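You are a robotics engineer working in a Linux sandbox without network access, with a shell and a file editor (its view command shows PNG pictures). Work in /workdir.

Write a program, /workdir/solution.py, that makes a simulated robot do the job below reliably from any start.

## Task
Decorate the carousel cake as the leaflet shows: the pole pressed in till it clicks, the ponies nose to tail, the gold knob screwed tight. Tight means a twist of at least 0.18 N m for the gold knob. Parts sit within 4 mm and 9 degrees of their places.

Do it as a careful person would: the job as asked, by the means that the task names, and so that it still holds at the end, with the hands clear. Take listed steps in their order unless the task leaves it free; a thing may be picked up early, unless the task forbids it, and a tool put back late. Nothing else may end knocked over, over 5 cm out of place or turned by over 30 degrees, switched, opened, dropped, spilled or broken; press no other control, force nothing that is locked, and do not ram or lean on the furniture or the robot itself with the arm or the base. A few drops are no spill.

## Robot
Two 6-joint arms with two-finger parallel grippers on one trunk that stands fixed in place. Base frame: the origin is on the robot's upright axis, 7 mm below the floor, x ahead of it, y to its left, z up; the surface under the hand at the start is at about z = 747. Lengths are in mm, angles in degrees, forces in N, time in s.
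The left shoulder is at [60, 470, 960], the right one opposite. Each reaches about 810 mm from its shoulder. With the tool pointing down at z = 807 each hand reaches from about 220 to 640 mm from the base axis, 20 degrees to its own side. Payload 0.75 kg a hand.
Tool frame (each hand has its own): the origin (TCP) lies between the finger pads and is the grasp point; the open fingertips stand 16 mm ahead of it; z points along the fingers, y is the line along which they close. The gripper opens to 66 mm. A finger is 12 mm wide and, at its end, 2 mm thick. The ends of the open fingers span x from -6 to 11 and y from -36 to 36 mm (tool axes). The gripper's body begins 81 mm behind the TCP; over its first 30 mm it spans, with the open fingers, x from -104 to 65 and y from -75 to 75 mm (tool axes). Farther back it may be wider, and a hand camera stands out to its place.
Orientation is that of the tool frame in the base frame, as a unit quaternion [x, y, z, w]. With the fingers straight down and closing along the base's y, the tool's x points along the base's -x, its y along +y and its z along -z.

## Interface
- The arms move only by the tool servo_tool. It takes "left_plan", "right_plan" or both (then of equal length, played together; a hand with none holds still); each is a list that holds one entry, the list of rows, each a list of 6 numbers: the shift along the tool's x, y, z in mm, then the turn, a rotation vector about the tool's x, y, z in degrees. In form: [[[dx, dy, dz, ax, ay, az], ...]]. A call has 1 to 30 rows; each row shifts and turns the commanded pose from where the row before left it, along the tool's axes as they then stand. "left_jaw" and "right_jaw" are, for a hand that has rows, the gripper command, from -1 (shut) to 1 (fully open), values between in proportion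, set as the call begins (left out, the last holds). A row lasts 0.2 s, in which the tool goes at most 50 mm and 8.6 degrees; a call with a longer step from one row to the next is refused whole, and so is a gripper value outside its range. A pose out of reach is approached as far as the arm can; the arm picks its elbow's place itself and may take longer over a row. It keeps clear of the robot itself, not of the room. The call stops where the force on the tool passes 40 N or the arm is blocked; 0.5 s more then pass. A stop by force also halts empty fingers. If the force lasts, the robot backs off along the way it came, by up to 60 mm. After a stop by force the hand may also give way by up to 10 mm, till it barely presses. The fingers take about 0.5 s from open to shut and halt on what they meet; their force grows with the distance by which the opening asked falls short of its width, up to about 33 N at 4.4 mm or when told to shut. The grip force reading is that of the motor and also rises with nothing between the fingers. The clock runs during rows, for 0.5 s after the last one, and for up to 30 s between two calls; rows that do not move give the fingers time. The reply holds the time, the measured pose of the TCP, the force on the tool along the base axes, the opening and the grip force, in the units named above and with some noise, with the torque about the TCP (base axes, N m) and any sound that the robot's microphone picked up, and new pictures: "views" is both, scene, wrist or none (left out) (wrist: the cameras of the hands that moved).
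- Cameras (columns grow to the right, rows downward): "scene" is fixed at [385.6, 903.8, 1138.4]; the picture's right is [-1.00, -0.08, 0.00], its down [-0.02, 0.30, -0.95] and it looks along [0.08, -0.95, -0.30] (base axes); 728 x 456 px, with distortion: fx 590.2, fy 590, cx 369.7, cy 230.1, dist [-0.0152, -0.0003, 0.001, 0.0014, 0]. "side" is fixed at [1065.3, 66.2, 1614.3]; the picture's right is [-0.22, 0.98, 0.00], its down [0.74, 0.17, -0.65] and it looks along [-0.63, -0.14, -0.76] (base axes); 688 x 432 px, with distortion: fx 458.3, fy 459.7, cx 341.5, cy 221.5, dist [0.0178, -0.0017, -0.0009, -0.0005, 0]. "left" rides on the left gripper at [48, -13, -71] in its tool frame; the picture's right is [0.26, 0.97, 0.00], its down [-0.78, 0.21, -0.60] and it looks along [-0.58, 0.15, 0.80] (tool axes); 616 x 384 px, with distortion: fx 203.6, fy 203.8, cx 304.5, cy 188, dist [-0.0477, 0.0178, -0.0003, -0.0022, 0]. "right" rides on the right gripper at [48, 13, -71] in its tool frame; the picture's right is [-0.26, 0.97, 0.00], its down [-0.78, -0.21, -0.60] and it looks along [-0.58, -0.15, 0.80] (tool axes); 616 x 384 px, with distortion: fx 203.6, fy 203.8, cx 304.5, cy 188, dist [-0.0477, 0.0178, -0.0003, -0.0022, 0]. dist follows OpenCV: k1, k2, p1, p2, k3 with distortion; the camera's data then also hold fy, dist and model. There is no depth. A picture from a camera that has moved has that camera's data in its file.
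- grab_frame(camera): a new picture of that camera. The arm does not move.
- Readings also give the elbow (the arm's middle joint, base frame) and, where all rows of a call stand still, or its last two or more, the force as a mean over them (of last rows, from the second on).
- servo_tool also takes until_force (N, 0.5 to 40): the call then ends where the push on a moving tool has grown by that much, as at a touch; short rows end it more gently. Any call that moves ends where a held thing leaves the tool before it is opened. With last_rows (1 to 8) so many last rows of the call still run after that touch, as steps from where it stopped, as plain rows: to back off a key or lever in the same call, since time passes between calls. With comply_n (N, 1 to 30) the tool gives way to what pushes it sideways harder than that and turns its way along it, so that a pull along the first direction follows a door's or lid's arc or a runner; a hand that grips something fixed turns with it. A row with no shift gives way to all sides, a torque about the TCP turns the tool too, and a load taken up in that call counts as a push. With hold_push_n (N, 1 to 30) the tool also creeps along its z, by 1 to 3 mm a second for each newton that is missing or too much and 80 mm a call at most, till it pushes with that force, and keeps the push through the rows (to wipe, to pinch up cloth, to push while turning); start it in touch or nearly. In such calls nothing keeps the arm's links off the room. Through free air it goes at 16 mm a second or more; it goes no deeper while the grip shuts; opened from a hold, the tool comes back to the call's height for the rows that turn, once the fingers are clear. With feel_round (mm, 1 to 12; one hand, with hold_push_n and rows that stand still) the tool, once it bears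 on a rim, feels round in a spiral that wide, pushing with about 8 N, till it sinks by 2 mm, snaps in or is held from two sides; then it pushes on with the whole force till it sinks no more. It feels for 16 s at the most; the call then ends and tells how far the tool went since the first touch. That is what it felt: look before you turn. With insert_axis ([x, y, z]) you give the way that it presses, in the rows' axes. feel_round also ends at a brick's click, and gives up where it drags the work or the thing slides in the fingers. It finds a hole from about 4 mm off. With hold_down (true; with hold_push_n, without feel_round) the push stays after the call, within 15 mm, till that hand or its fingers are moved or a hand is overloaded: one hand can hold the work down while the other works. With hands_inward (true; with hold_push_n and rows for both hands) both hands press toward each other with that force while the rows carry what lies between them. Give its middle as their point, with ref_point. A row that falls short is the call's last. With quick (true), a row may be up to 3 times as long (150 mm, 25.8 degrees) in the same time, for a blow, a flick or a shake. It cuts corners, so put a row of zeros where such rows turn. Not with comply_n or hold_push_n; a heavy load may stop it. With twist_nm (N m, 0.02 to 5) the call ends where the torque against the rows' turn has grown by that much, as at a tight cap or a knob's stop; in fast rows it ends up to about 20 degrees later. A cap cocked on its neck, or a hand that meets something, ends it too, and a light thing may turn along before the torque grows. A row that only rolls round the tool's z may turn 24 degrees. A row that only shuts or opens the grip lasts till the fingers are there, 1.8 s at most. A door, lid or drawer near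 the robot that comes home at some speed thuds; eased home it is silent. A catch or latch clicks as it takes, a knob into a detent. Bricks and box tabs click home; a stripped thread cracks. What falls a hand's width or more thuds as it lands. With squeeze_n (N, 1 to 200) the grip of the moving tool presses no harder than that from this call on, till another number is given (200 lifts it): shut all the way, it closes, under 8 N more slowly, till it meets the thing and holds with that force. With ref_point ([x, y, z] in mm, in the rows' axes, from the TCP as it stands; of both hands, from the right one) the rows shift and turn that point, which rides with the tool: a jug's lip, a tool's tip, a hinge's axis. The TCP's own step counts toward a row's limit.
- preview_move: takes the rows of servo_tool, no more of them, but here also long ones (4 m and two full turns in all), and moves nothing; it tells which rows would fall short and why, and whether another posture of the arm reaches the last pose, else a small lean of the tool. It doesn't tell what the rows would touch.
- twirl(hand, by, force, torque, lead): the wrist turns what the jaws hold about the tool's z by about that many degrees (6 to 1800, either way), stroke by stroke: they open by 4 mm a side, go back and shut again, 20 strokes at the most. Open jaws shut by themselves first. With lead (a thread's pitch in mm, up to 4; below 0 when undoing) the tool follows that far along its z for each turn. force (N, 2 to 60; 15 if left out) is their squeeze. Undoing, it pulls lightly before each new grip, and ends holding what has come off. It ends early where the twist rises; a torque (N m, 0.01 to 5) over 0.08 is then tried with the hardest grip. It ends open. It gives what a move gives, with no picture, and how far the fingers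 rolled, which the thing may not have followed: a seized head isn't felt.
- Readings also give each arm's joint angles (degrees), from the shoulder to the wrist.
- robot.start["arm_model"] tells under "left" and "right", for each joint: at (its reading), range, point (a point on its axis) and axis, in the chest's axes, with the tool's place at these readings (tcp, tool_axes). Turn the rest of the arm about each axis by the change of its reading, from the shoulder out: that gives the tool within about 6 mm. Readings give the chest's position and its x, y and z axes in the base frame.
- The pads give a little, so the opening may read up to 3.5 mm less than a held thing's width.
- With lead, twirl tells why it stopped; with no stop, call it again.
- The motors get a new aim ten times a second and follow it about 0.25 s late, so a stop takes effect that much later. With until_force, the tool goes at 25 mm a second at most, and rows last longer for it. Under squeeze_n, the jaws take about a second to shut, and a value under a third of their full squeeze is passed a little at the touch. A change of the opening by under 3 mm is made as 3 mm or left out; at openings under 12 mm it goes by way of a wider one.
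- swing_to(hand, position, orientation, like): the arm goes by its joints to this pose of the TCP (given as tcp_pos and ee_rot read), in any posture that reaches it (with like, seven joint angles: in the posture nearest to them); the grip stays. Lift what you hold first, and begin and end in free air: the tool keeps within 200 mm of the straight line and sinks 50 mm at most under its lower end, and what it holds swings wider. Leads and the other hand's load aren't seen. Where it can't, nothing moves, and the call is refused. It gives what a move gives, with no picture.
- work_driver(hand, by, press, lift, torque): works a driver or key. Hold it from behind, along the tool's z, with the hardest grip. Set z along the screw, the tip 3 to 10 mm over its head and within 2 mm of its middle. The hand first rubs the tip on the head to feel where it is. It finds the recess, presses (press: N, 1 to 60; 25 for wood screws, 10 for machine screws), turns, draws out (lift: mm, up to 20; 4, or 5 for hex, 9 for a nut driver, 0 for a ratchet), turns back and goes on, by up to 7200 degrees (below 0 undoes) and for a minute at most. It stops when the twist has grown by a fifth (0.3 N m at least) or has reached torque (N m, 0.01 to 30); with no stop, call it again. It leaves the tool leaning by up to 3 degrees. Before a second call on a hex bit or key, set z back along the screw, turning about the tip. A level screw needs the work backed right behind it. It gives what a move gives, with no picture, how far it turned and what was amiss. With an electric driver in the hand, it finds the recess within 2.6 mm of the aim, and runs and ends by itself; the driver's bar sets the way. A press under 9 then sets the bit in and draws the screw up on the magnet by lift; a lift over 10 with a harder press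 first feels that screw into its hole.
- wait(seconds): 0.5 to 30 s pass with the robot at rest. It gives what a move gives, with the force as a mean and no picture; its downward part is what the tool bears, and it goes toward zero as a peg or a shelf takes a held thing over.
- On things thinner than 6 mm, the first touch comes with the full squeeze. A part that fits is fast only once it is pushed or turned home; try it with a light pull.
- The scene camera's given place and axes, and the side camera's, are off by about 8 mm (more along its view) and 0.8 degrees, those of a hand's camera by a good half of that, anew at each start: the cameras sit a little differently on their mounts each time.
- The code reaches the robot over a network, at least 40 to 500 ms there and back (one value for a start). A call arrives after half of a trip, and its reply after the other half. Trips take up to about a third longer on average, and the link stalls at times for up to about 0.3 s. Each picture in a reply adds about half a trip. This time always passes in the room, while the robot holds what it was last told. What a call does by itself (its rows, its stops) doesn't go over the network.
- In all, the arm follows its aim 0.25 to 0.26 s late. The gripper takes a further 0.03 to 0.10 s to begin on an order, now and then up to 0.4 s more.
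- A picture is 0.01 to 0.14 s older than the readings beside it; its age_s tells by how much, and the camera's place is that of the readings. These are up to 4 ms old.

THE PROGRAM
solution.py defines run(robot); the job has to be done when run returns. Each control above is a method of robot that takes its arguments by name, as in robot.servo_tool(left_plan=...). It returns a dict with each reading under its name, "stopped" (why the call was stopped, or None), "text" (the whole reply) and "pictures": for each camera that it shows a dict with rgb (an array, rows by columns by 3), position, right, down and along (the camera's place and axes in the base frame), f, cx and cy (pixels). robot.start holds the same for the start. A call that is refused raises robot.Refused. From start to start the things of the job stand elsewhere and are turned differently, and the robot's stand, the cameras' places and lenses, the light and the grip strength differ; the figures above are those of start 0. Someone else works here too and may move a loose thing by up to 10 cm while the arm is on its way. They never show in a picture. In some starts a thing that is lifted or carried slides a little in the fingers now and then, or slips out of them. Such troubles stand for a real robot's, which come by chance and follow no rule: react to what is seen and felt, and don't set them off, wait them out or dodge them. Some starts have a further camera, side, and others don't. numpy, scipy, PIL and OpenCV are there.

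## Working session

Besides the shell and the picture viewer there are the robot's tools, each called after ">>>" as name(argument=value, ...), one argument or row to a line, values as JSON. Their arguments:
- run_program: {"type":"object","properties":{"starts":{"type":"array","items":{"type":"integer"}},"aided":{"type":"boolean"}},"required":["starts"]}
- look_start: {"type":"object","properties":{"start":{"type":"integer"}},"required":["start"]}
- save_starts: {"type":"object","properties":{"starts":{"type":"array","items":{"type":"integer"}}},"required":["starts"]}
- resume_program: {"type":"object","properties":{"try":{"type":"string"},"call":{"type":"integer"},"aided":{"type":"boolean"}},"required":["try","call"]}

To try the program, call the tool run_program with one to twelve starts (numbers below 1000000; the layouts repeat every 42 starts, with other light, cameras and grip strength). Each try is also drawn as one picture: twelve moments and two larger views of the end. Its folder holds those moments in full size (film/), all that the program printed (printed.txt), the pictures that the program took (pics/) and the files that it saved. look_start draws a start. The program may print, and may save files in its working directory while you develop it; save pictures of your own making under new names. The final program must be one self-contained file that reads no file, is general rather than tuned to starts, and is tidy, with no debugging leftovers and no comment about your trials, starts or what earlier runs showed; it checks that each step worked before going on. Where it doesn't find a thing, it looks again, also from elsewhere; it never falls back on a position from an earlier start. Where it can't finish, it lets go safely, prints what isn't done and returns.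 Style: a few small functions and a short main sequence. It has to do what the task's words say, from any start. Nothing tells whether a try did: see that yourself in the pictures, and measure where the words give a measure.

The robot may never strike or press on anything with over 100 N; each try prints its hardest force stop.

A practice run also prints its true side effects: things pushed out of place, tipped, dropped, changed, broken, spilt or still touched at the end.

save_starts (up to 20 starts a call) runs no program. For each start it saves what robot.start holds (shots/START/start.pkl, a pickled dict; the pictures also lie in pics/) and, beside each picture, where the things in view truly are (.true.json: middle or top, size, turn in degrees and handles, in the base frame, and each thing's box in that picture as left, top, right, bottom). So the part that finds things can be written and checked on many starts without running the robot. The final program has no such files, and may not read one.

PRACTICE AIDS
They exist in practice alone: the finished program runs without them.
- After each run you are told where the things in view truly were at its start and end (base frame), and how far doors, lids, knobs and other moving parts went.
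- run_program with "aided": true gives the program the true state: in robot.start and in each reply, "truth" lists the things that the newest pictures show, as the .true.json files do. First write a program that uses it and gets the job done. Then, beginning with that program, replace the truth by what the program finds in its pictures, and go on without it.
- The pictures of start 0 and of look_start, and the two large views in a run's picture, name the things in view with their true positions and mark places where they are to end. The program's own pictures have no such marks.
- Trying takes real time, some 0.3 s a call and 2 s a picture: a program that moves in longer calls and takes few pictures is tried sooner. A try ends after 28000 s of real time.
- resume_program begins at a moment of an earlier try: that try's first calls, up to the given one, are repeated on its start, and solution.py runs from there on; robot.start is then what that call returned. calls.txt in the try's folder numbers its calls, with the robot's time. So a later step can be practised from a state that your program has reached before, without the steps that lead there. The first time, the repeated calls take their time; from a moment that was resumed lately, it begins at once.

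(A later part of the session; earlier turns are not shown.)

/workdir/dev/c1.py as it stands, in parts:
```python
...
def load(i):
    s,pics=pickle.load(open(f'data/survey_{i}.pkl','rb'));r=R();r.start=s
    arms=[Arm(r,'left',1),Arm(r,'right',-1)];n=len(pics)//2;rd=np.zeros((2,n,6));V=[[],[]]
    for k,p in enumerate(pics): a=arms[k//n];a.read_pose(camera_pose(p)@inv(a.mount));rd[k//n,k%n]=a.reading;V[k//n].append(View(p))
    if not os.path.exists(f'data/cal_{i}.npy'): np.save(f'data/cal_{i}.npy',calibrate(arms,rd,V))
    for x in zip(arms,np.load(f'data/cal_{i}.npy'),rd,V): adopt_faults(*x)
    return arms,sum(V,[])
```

View /workdir/tmp/a.png

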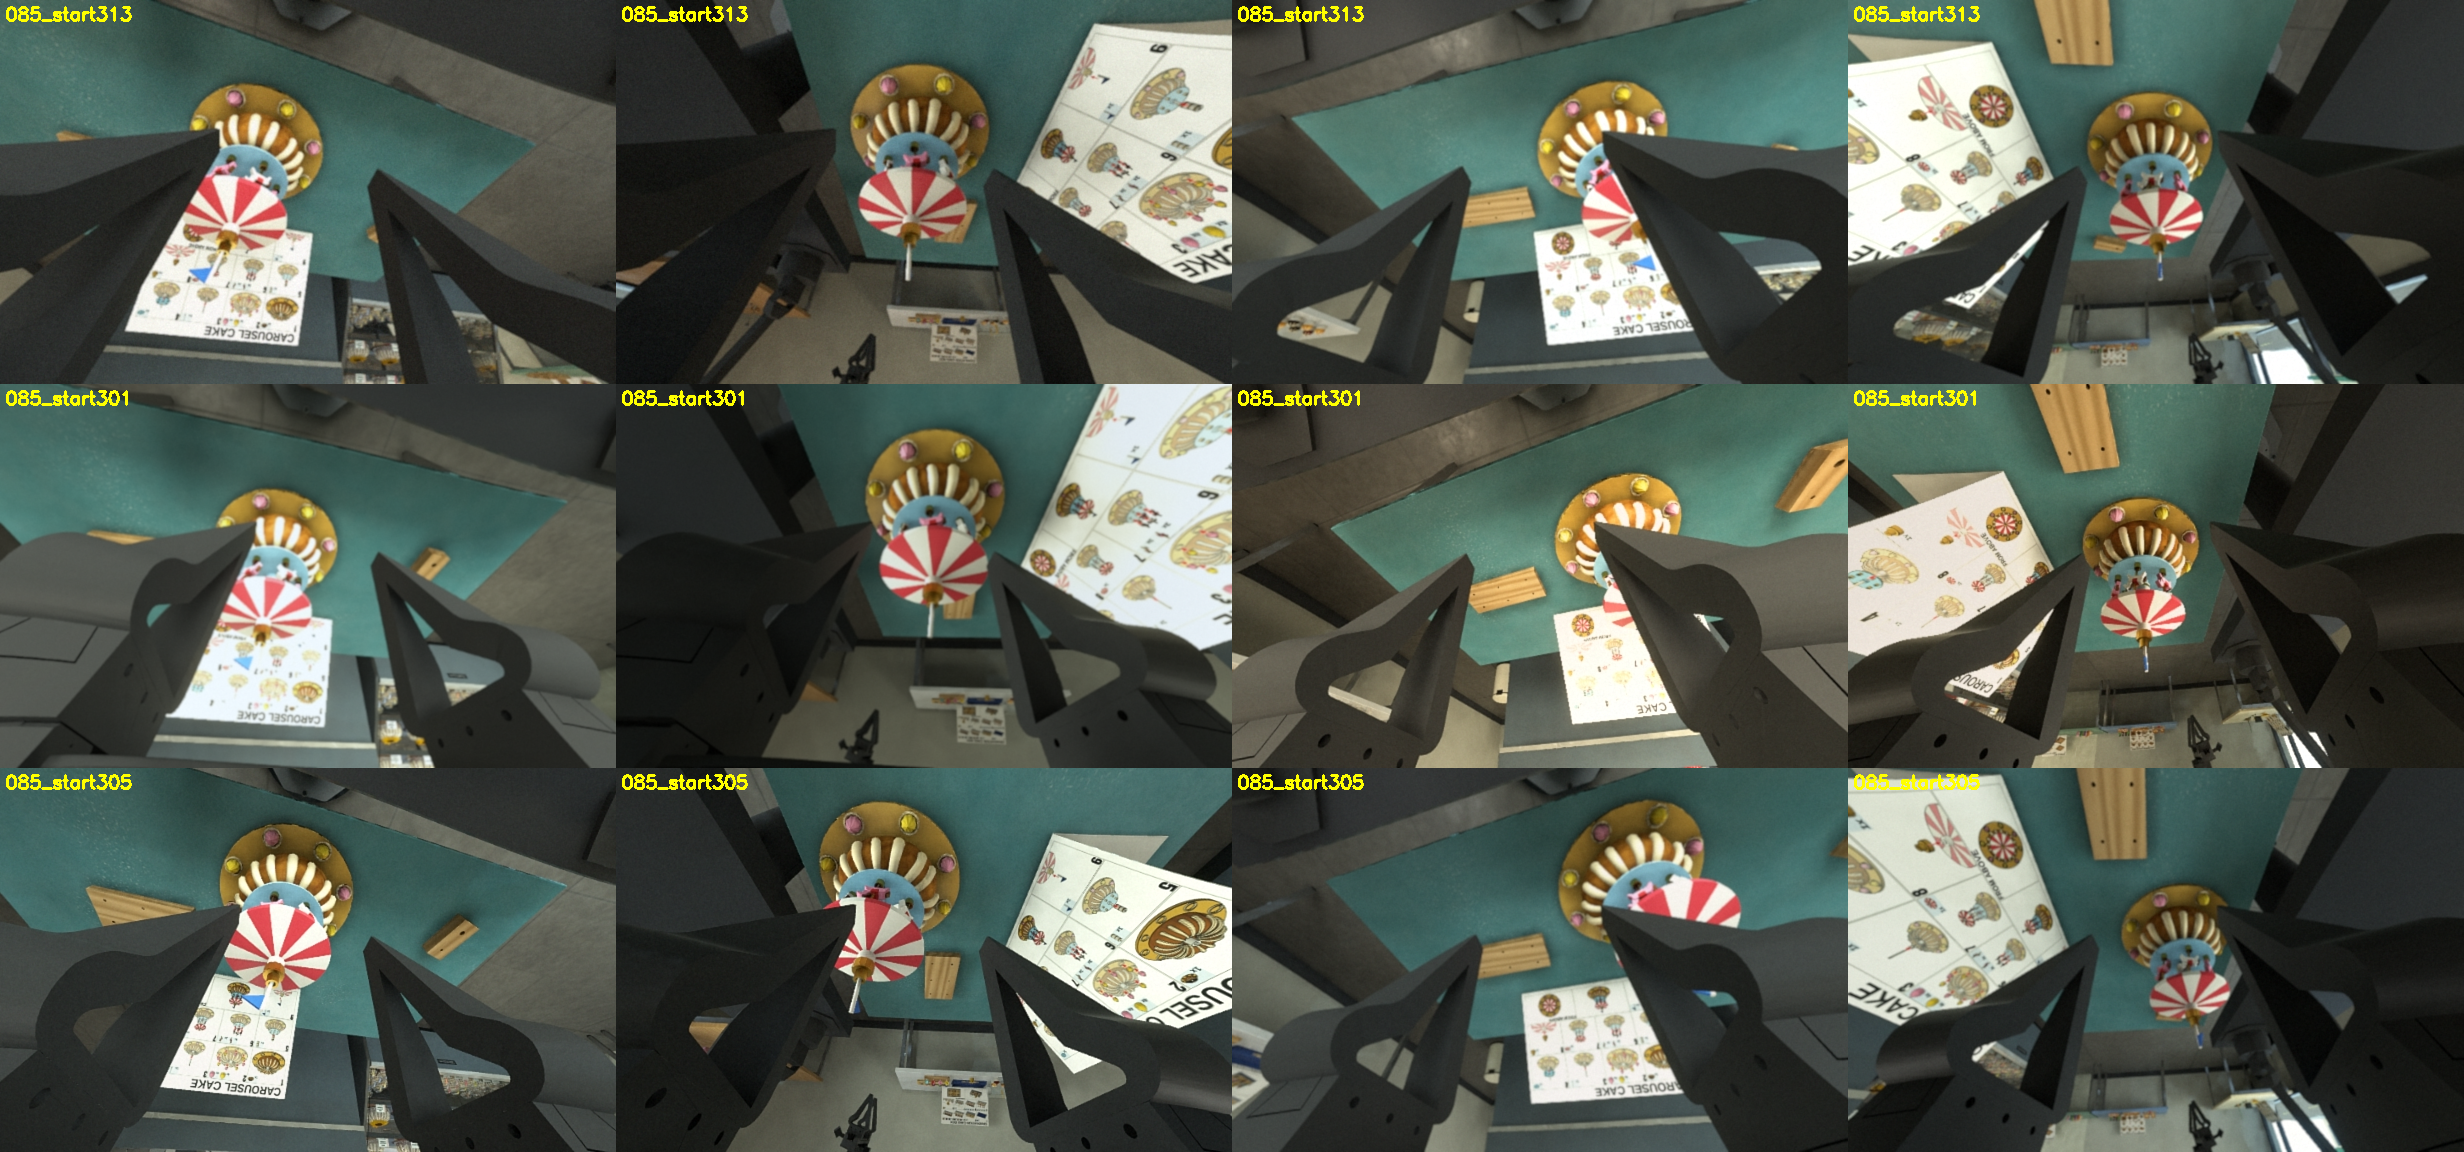

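```bash
cd /workdir && cat runs/085_start313/pics/997_right.json; echo; cat > tmp/ends.py <<'E'
import sys,glob,cv2,numpy as np,re,json
rows=[]
for a in sys.argv[1:]:
    d,xyz=a.split(':'); c=np.array(eval(xyz),float)
    f=sorted(glob.glob(f'runs/{d}/pics/*.png'),key=lambda p:int(re.findall(r'(\d+)_',p.split('/')[-1])[0]))[-20:]
    ims=[]
    for i in (1,3,11,13):
        j=json.load(open(f[i][:-3]+'json')); im=cv2.imread(f[i])
        j=j.get('camera',j) if isinstance(j.get('camera'),dict) else j
        p=c+[0,0,70]-np.array(j['position']); u=j['cx']+j['f']*(p@j['right'])/(p@j['along']); v=j['cy']+j['f']*(p@j['down'])/(p@j['along'])
        im=cv2.resize(cv2.getRectSubPix(im,(220,240),(float(u),float(v))),None,fx=2,fy=2,interpolation=cv2.INTER_CUBIC)
        cv2.putText(im,d,(5,20),0,0.6,(0,255,255),2); ims.append(im)
    rows.append(np.hstack(ims))
cv2.imwrite('tmp/a.png',np.vstack(rows))
E
python tmp/ends.py 085_start301:477,-4,793 085_start305:388,16,781 085_start309:468,-52,782 085_start313:453,-33,791
```

```text
{"position": [371.1, 10.4, 1027.6], "right": [0.4939, 0.8593, 0.1329], "down": [0.2038, -0.2629, 0.9431], "along": [0.8453, -0.4387, -0.305], "f": 203.6, "cx": 304.5, "cy": 188.0, "fy": 203.8, "dist": [-0.0477, 0.0178, -0.0003, -0.0022, 0], "model": "radial", "age_s": 0.036}
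```

View /workdir/tmp/a.png

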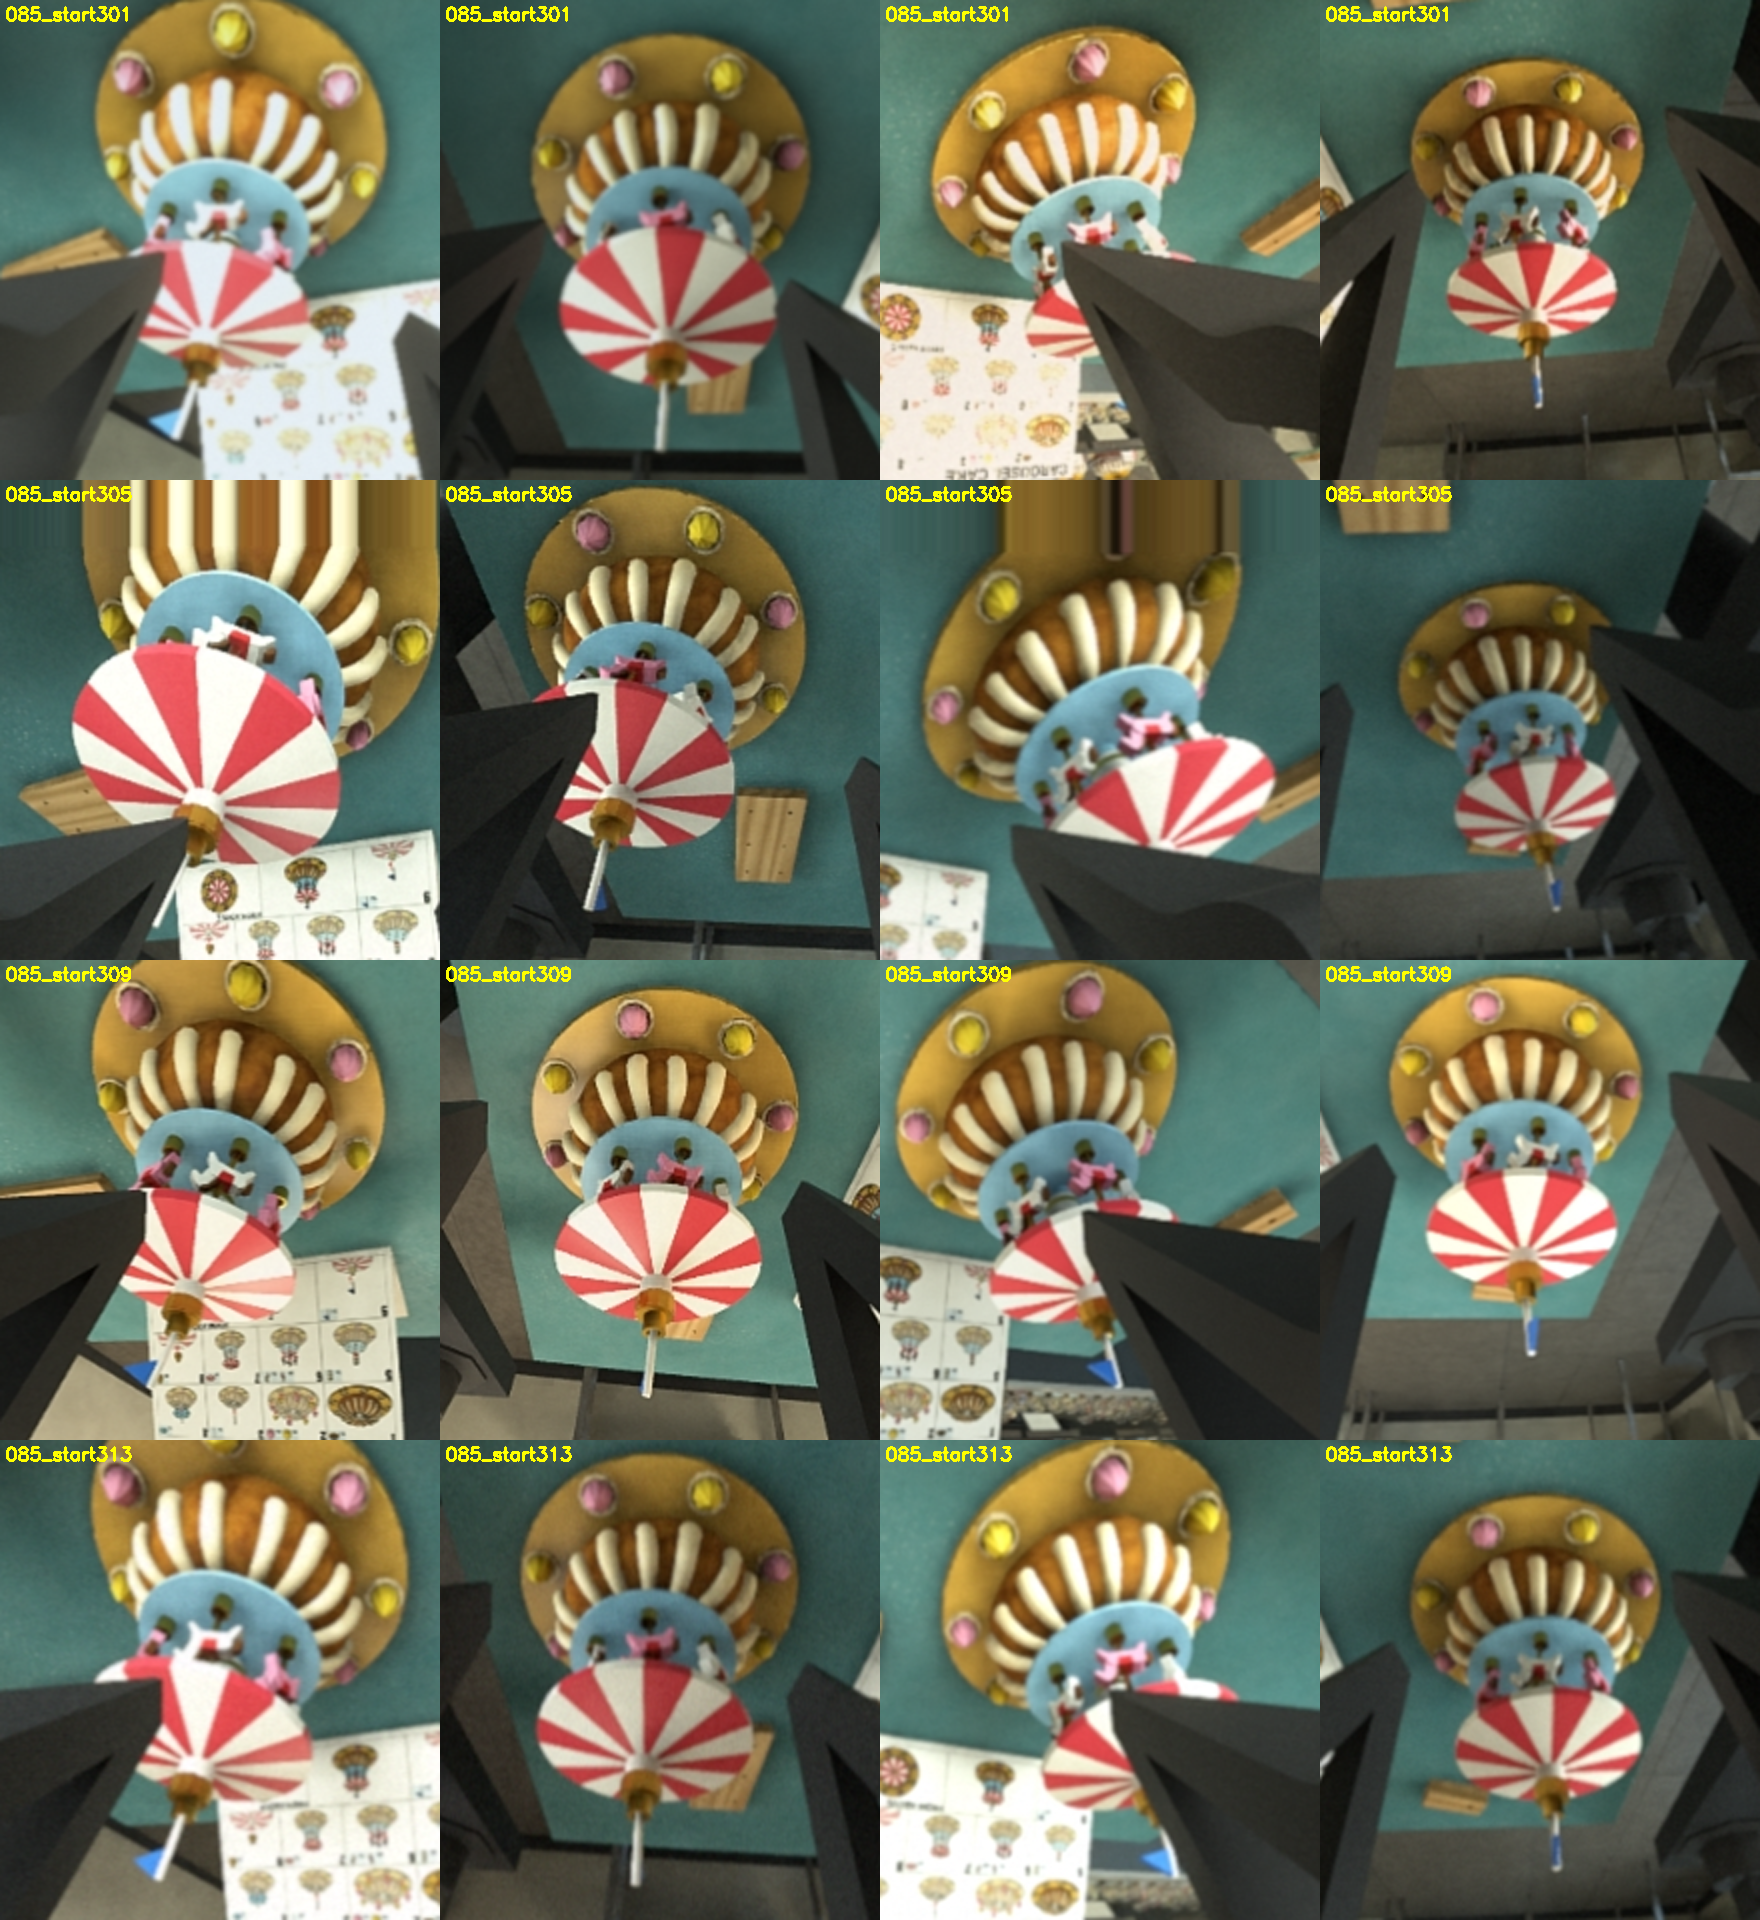

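```bash
cd /workdir && python tmp/ends.py 085_start317:468,-62,788 085_start321:473,-78,781 085_start325:456,4,789 && cp tmp/a.png tmp/b.png && python tmp/ends.py 085_start329:480,-44,795 085_start333:481,-33,794 085_start337:454,3,794
```

```text
(no output)
```

View /workdir/tmp/b.png

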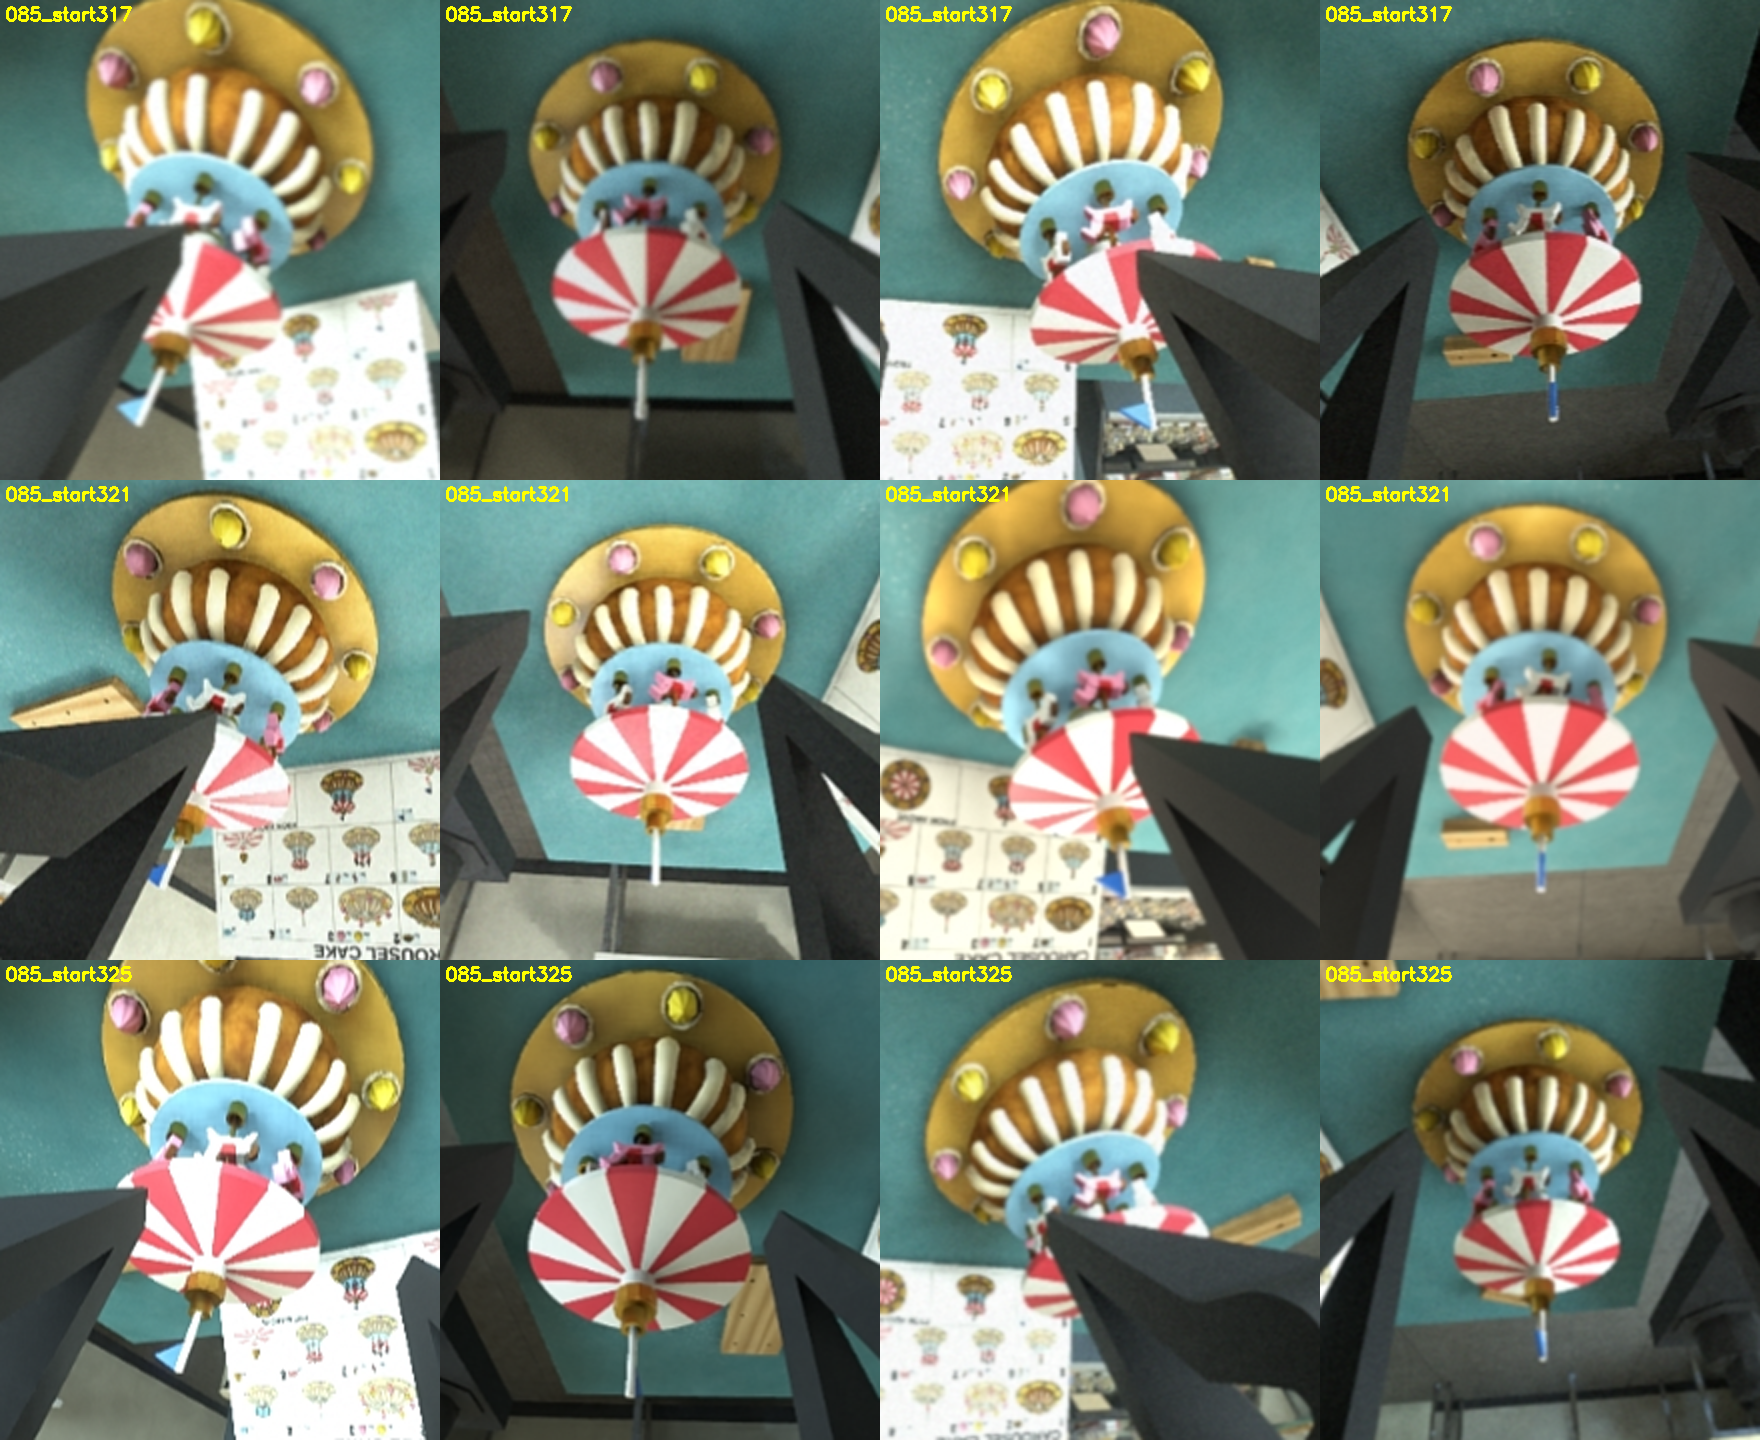

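View /workdir/tmp/a.png

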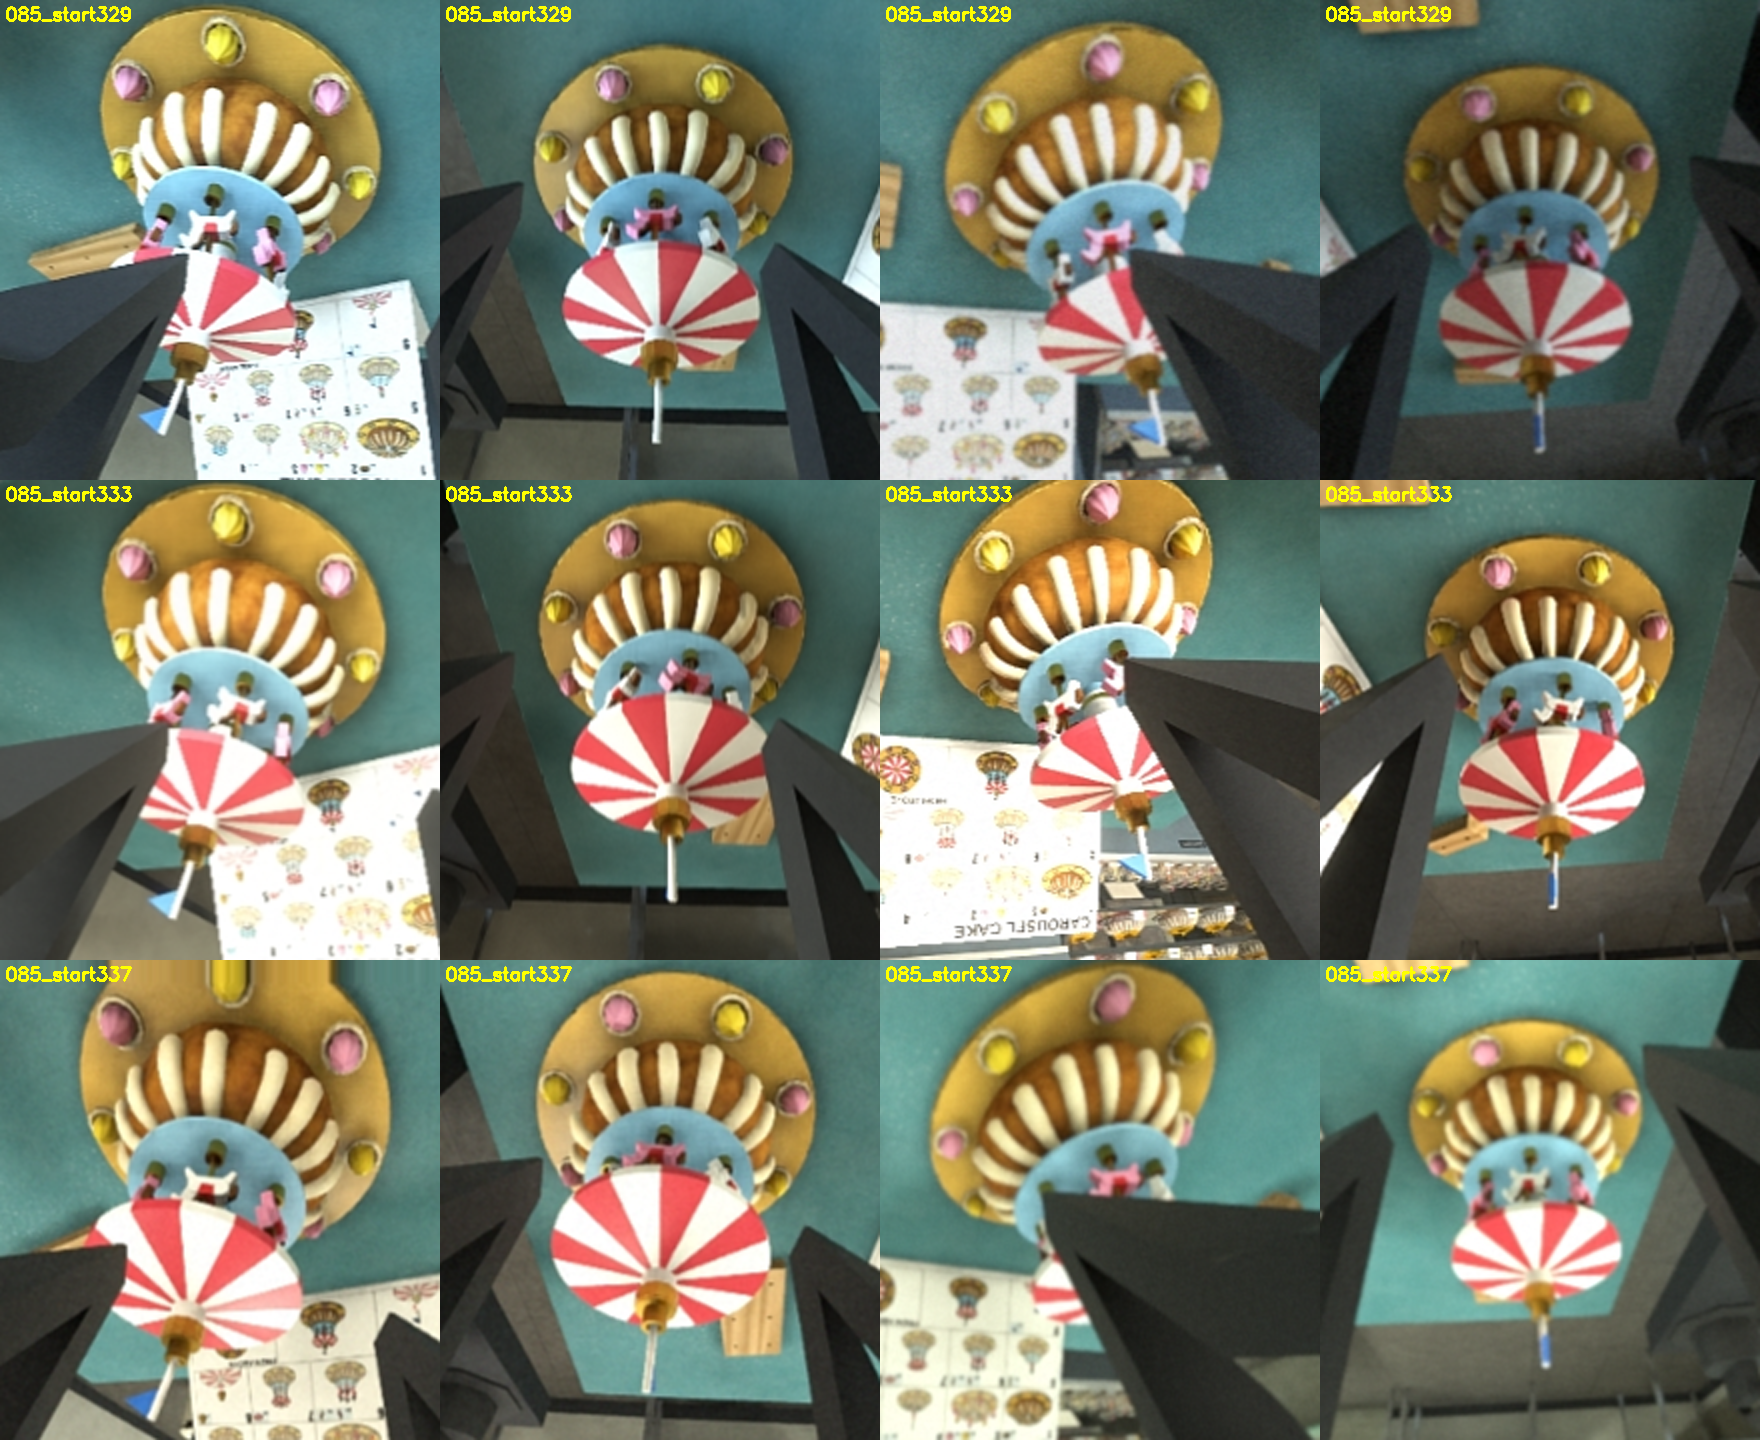

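```bash
cd /workdir && cat tmp/sheet.py; cat > tmp/rounds.py <<'E'
# find look_round starts: sequences of 10 left + 10 right pictures
import sys,glob,re
for d in sys.argv[1:]:
    t={int(l.split()[0]):float(l.split()[1]) for l in open(f'runs/{d}/calls.txt') if l.split()[0].isdigit()}
    f=sorted([(int(re.findall(r'(\d+)_',p.split('/')[-1])[0]),p.split('_')[-1][0]) for p in glob.glob(f'runs/{d}/pics/*.png')])
    s=''.join(c for _,c in f); out=[]
    for m in re.finditer('(?=l{10}r{10})',s):
        i=m.start()
        if f[i+19][0]-f[i][0]<50: out.append((f[i][0],t.get(f[i][0])))
    print(d,out)
E
python tmp/rounds.py 085_start301 085_start305 085_start309 085_start313 085_start321
```

```text
import sys,glob,cv2,numpy as np
run,a,b=sys.argv[1],float(sys.argv[2]),float(sys.argv[3]);gap=int(sys.argv[4]) if len(sys.argv)>4 else 4
C=[l.split() for l in open(f'/workdir/runs/{run}/calls.txt')];G=[c for c in C if c[3]=='grab_frame']
P=sorted([f for f in glob.glob(f'/workdir/runs/{run}/pics/*.png') if not f.split('/')[-1].startswith('000')],key=lambda f:int(f.split('/')[-1].split('_')[0]))
N=[0]+[int(g[0]) for g in G]+[0];I=[]
for k,(g,f) in enumerate(zip(G,P)):
    if a<=float(g[1])<=b and max(N[k+1]-N[k],N[k+2]-N[k+1])>gap:
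        im=cv2.resize(cv2.imread(f)[::-1,::-1],None,fx=.72,fy=.72,interpolation=cv2.INTER_AREA);cv2.putText(im,f'c{g[0]} {g[1]}s '+f.split('/')[-1][:-4],(5,16),0,.55,(0,255,255),2);I.append(im)
print(len(I))
while len(I)%4: I.append(0*I[0])
cv2.imwrite('/workdir/tmp/a.png',np.vstack([np.hstack(I[i:i+4]) for i in range(0,len(I),4)]))
085_start301 [(5, 12.6), (119, 212.3), (327, 559.1), (517, 890.2), (869, 1422.6), (1256, 2037.7), (1314, None)]
085_start305 [(5, 13.3), (85, 183.7), (161, 325.2), (392, 772.3), (533, 1027.3), (846, 1527.2), (1182, None)]
085_start309 [(5, 12.2), (89, 166.6), (190, 340.1), (444, 785.1), (601, 1041.8), (941, 1541.0), (1280, None)]
085_start313 [(5, 12.9), (103, 208.2), (296, 548.9), (415, 804.2), (512, 978.1), (826, 1482.2), (1187, None)]
085_start321 [(5, 12.6), (105, 196.6), (303, 527.0), (463, 816.2), (753, 1276.7), (1115, None)]
```

```bash
cd /workdir && python tmp/sheet.py 085_start305 120 185 && cp tmp/a.png tmp/b.png && python tmp/sheet.py 085_start309 110 168 && cp tmp/a.png tmp/c.png && python tmp/sheet.py 085_start313 745 806 && python -c "
import cv2,numpy as np
cv2.imwrite('tmp/a.png',np.vstack([cv2.imread(f'tmp/{k}.png') for k in 'bca']))"
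```

```text
5
3
1
```

View /workdir/tmp/a.png

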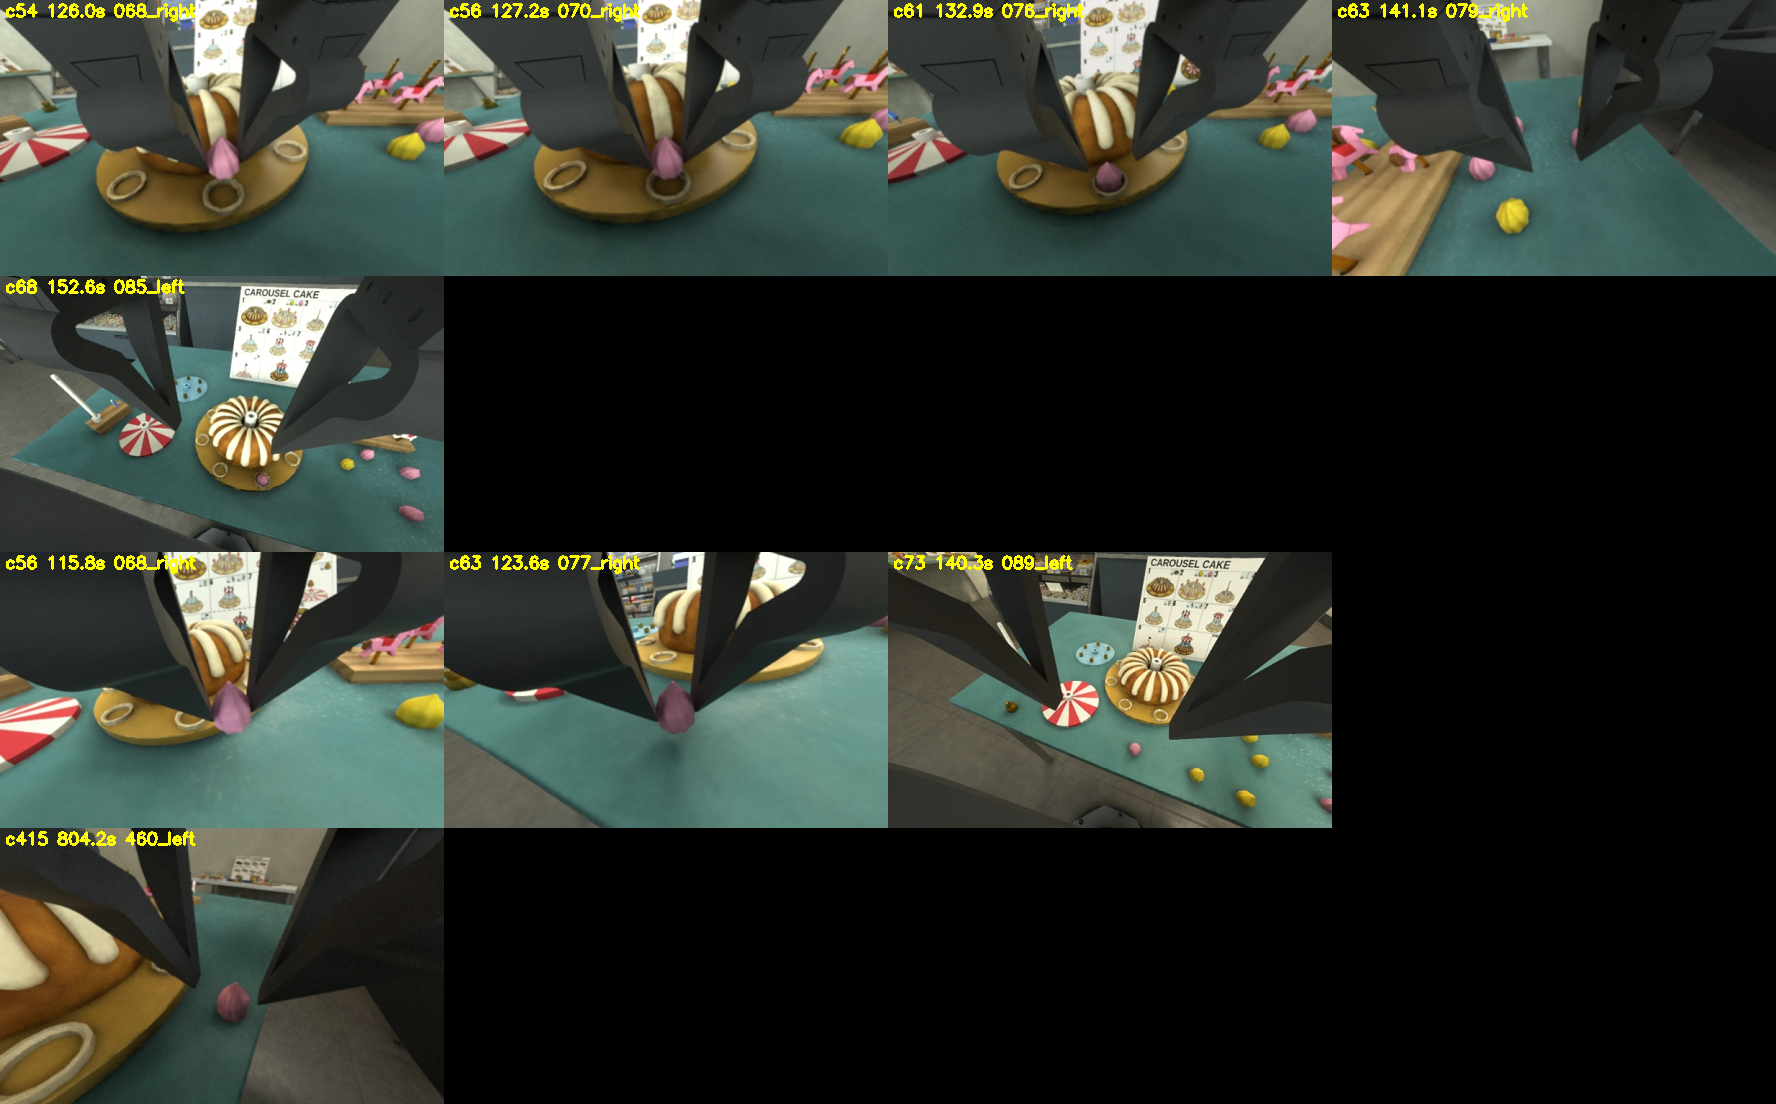

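```bash
cd /workdir && cat > tmp/seq.py <<'E'
import sys,glob,cv2,numpy as np
I=[]
for a in sys.argv[1:]:
    run,lo,hi=a.split(':')
    P=sorted(glob.glob(f'/workdir/runs/{run}/pics/*.png'),key=lambda f:int(f.split('/')[-1].split('_')[0]))
    for f in P:
        if int(lo)<=int(f.split('/')[-1].split('_')[0])<=int(hi):
            im=cv2.resize(cv2.imread(f)[::-1,::-1],(444,276),interpolation=cv2.INTER_AREA);cv2.putText(im,run[-3:]+' '+f.split('/')[-1][:-4],(5,16),0,.55,(0,255,255),2);I.append(im)
while len(I)%4: I.append(0*I[0])
cv2.imwrite('/workdir/tmp/a.png',np.vstack([np.hstack(I[i:i+4]) for i in range(0,len(I),4)]))
E
python tmp/seq.py 085_start309:5:5 085_start309:44:89 085_start313:370:417
```

```text
(no output)
```

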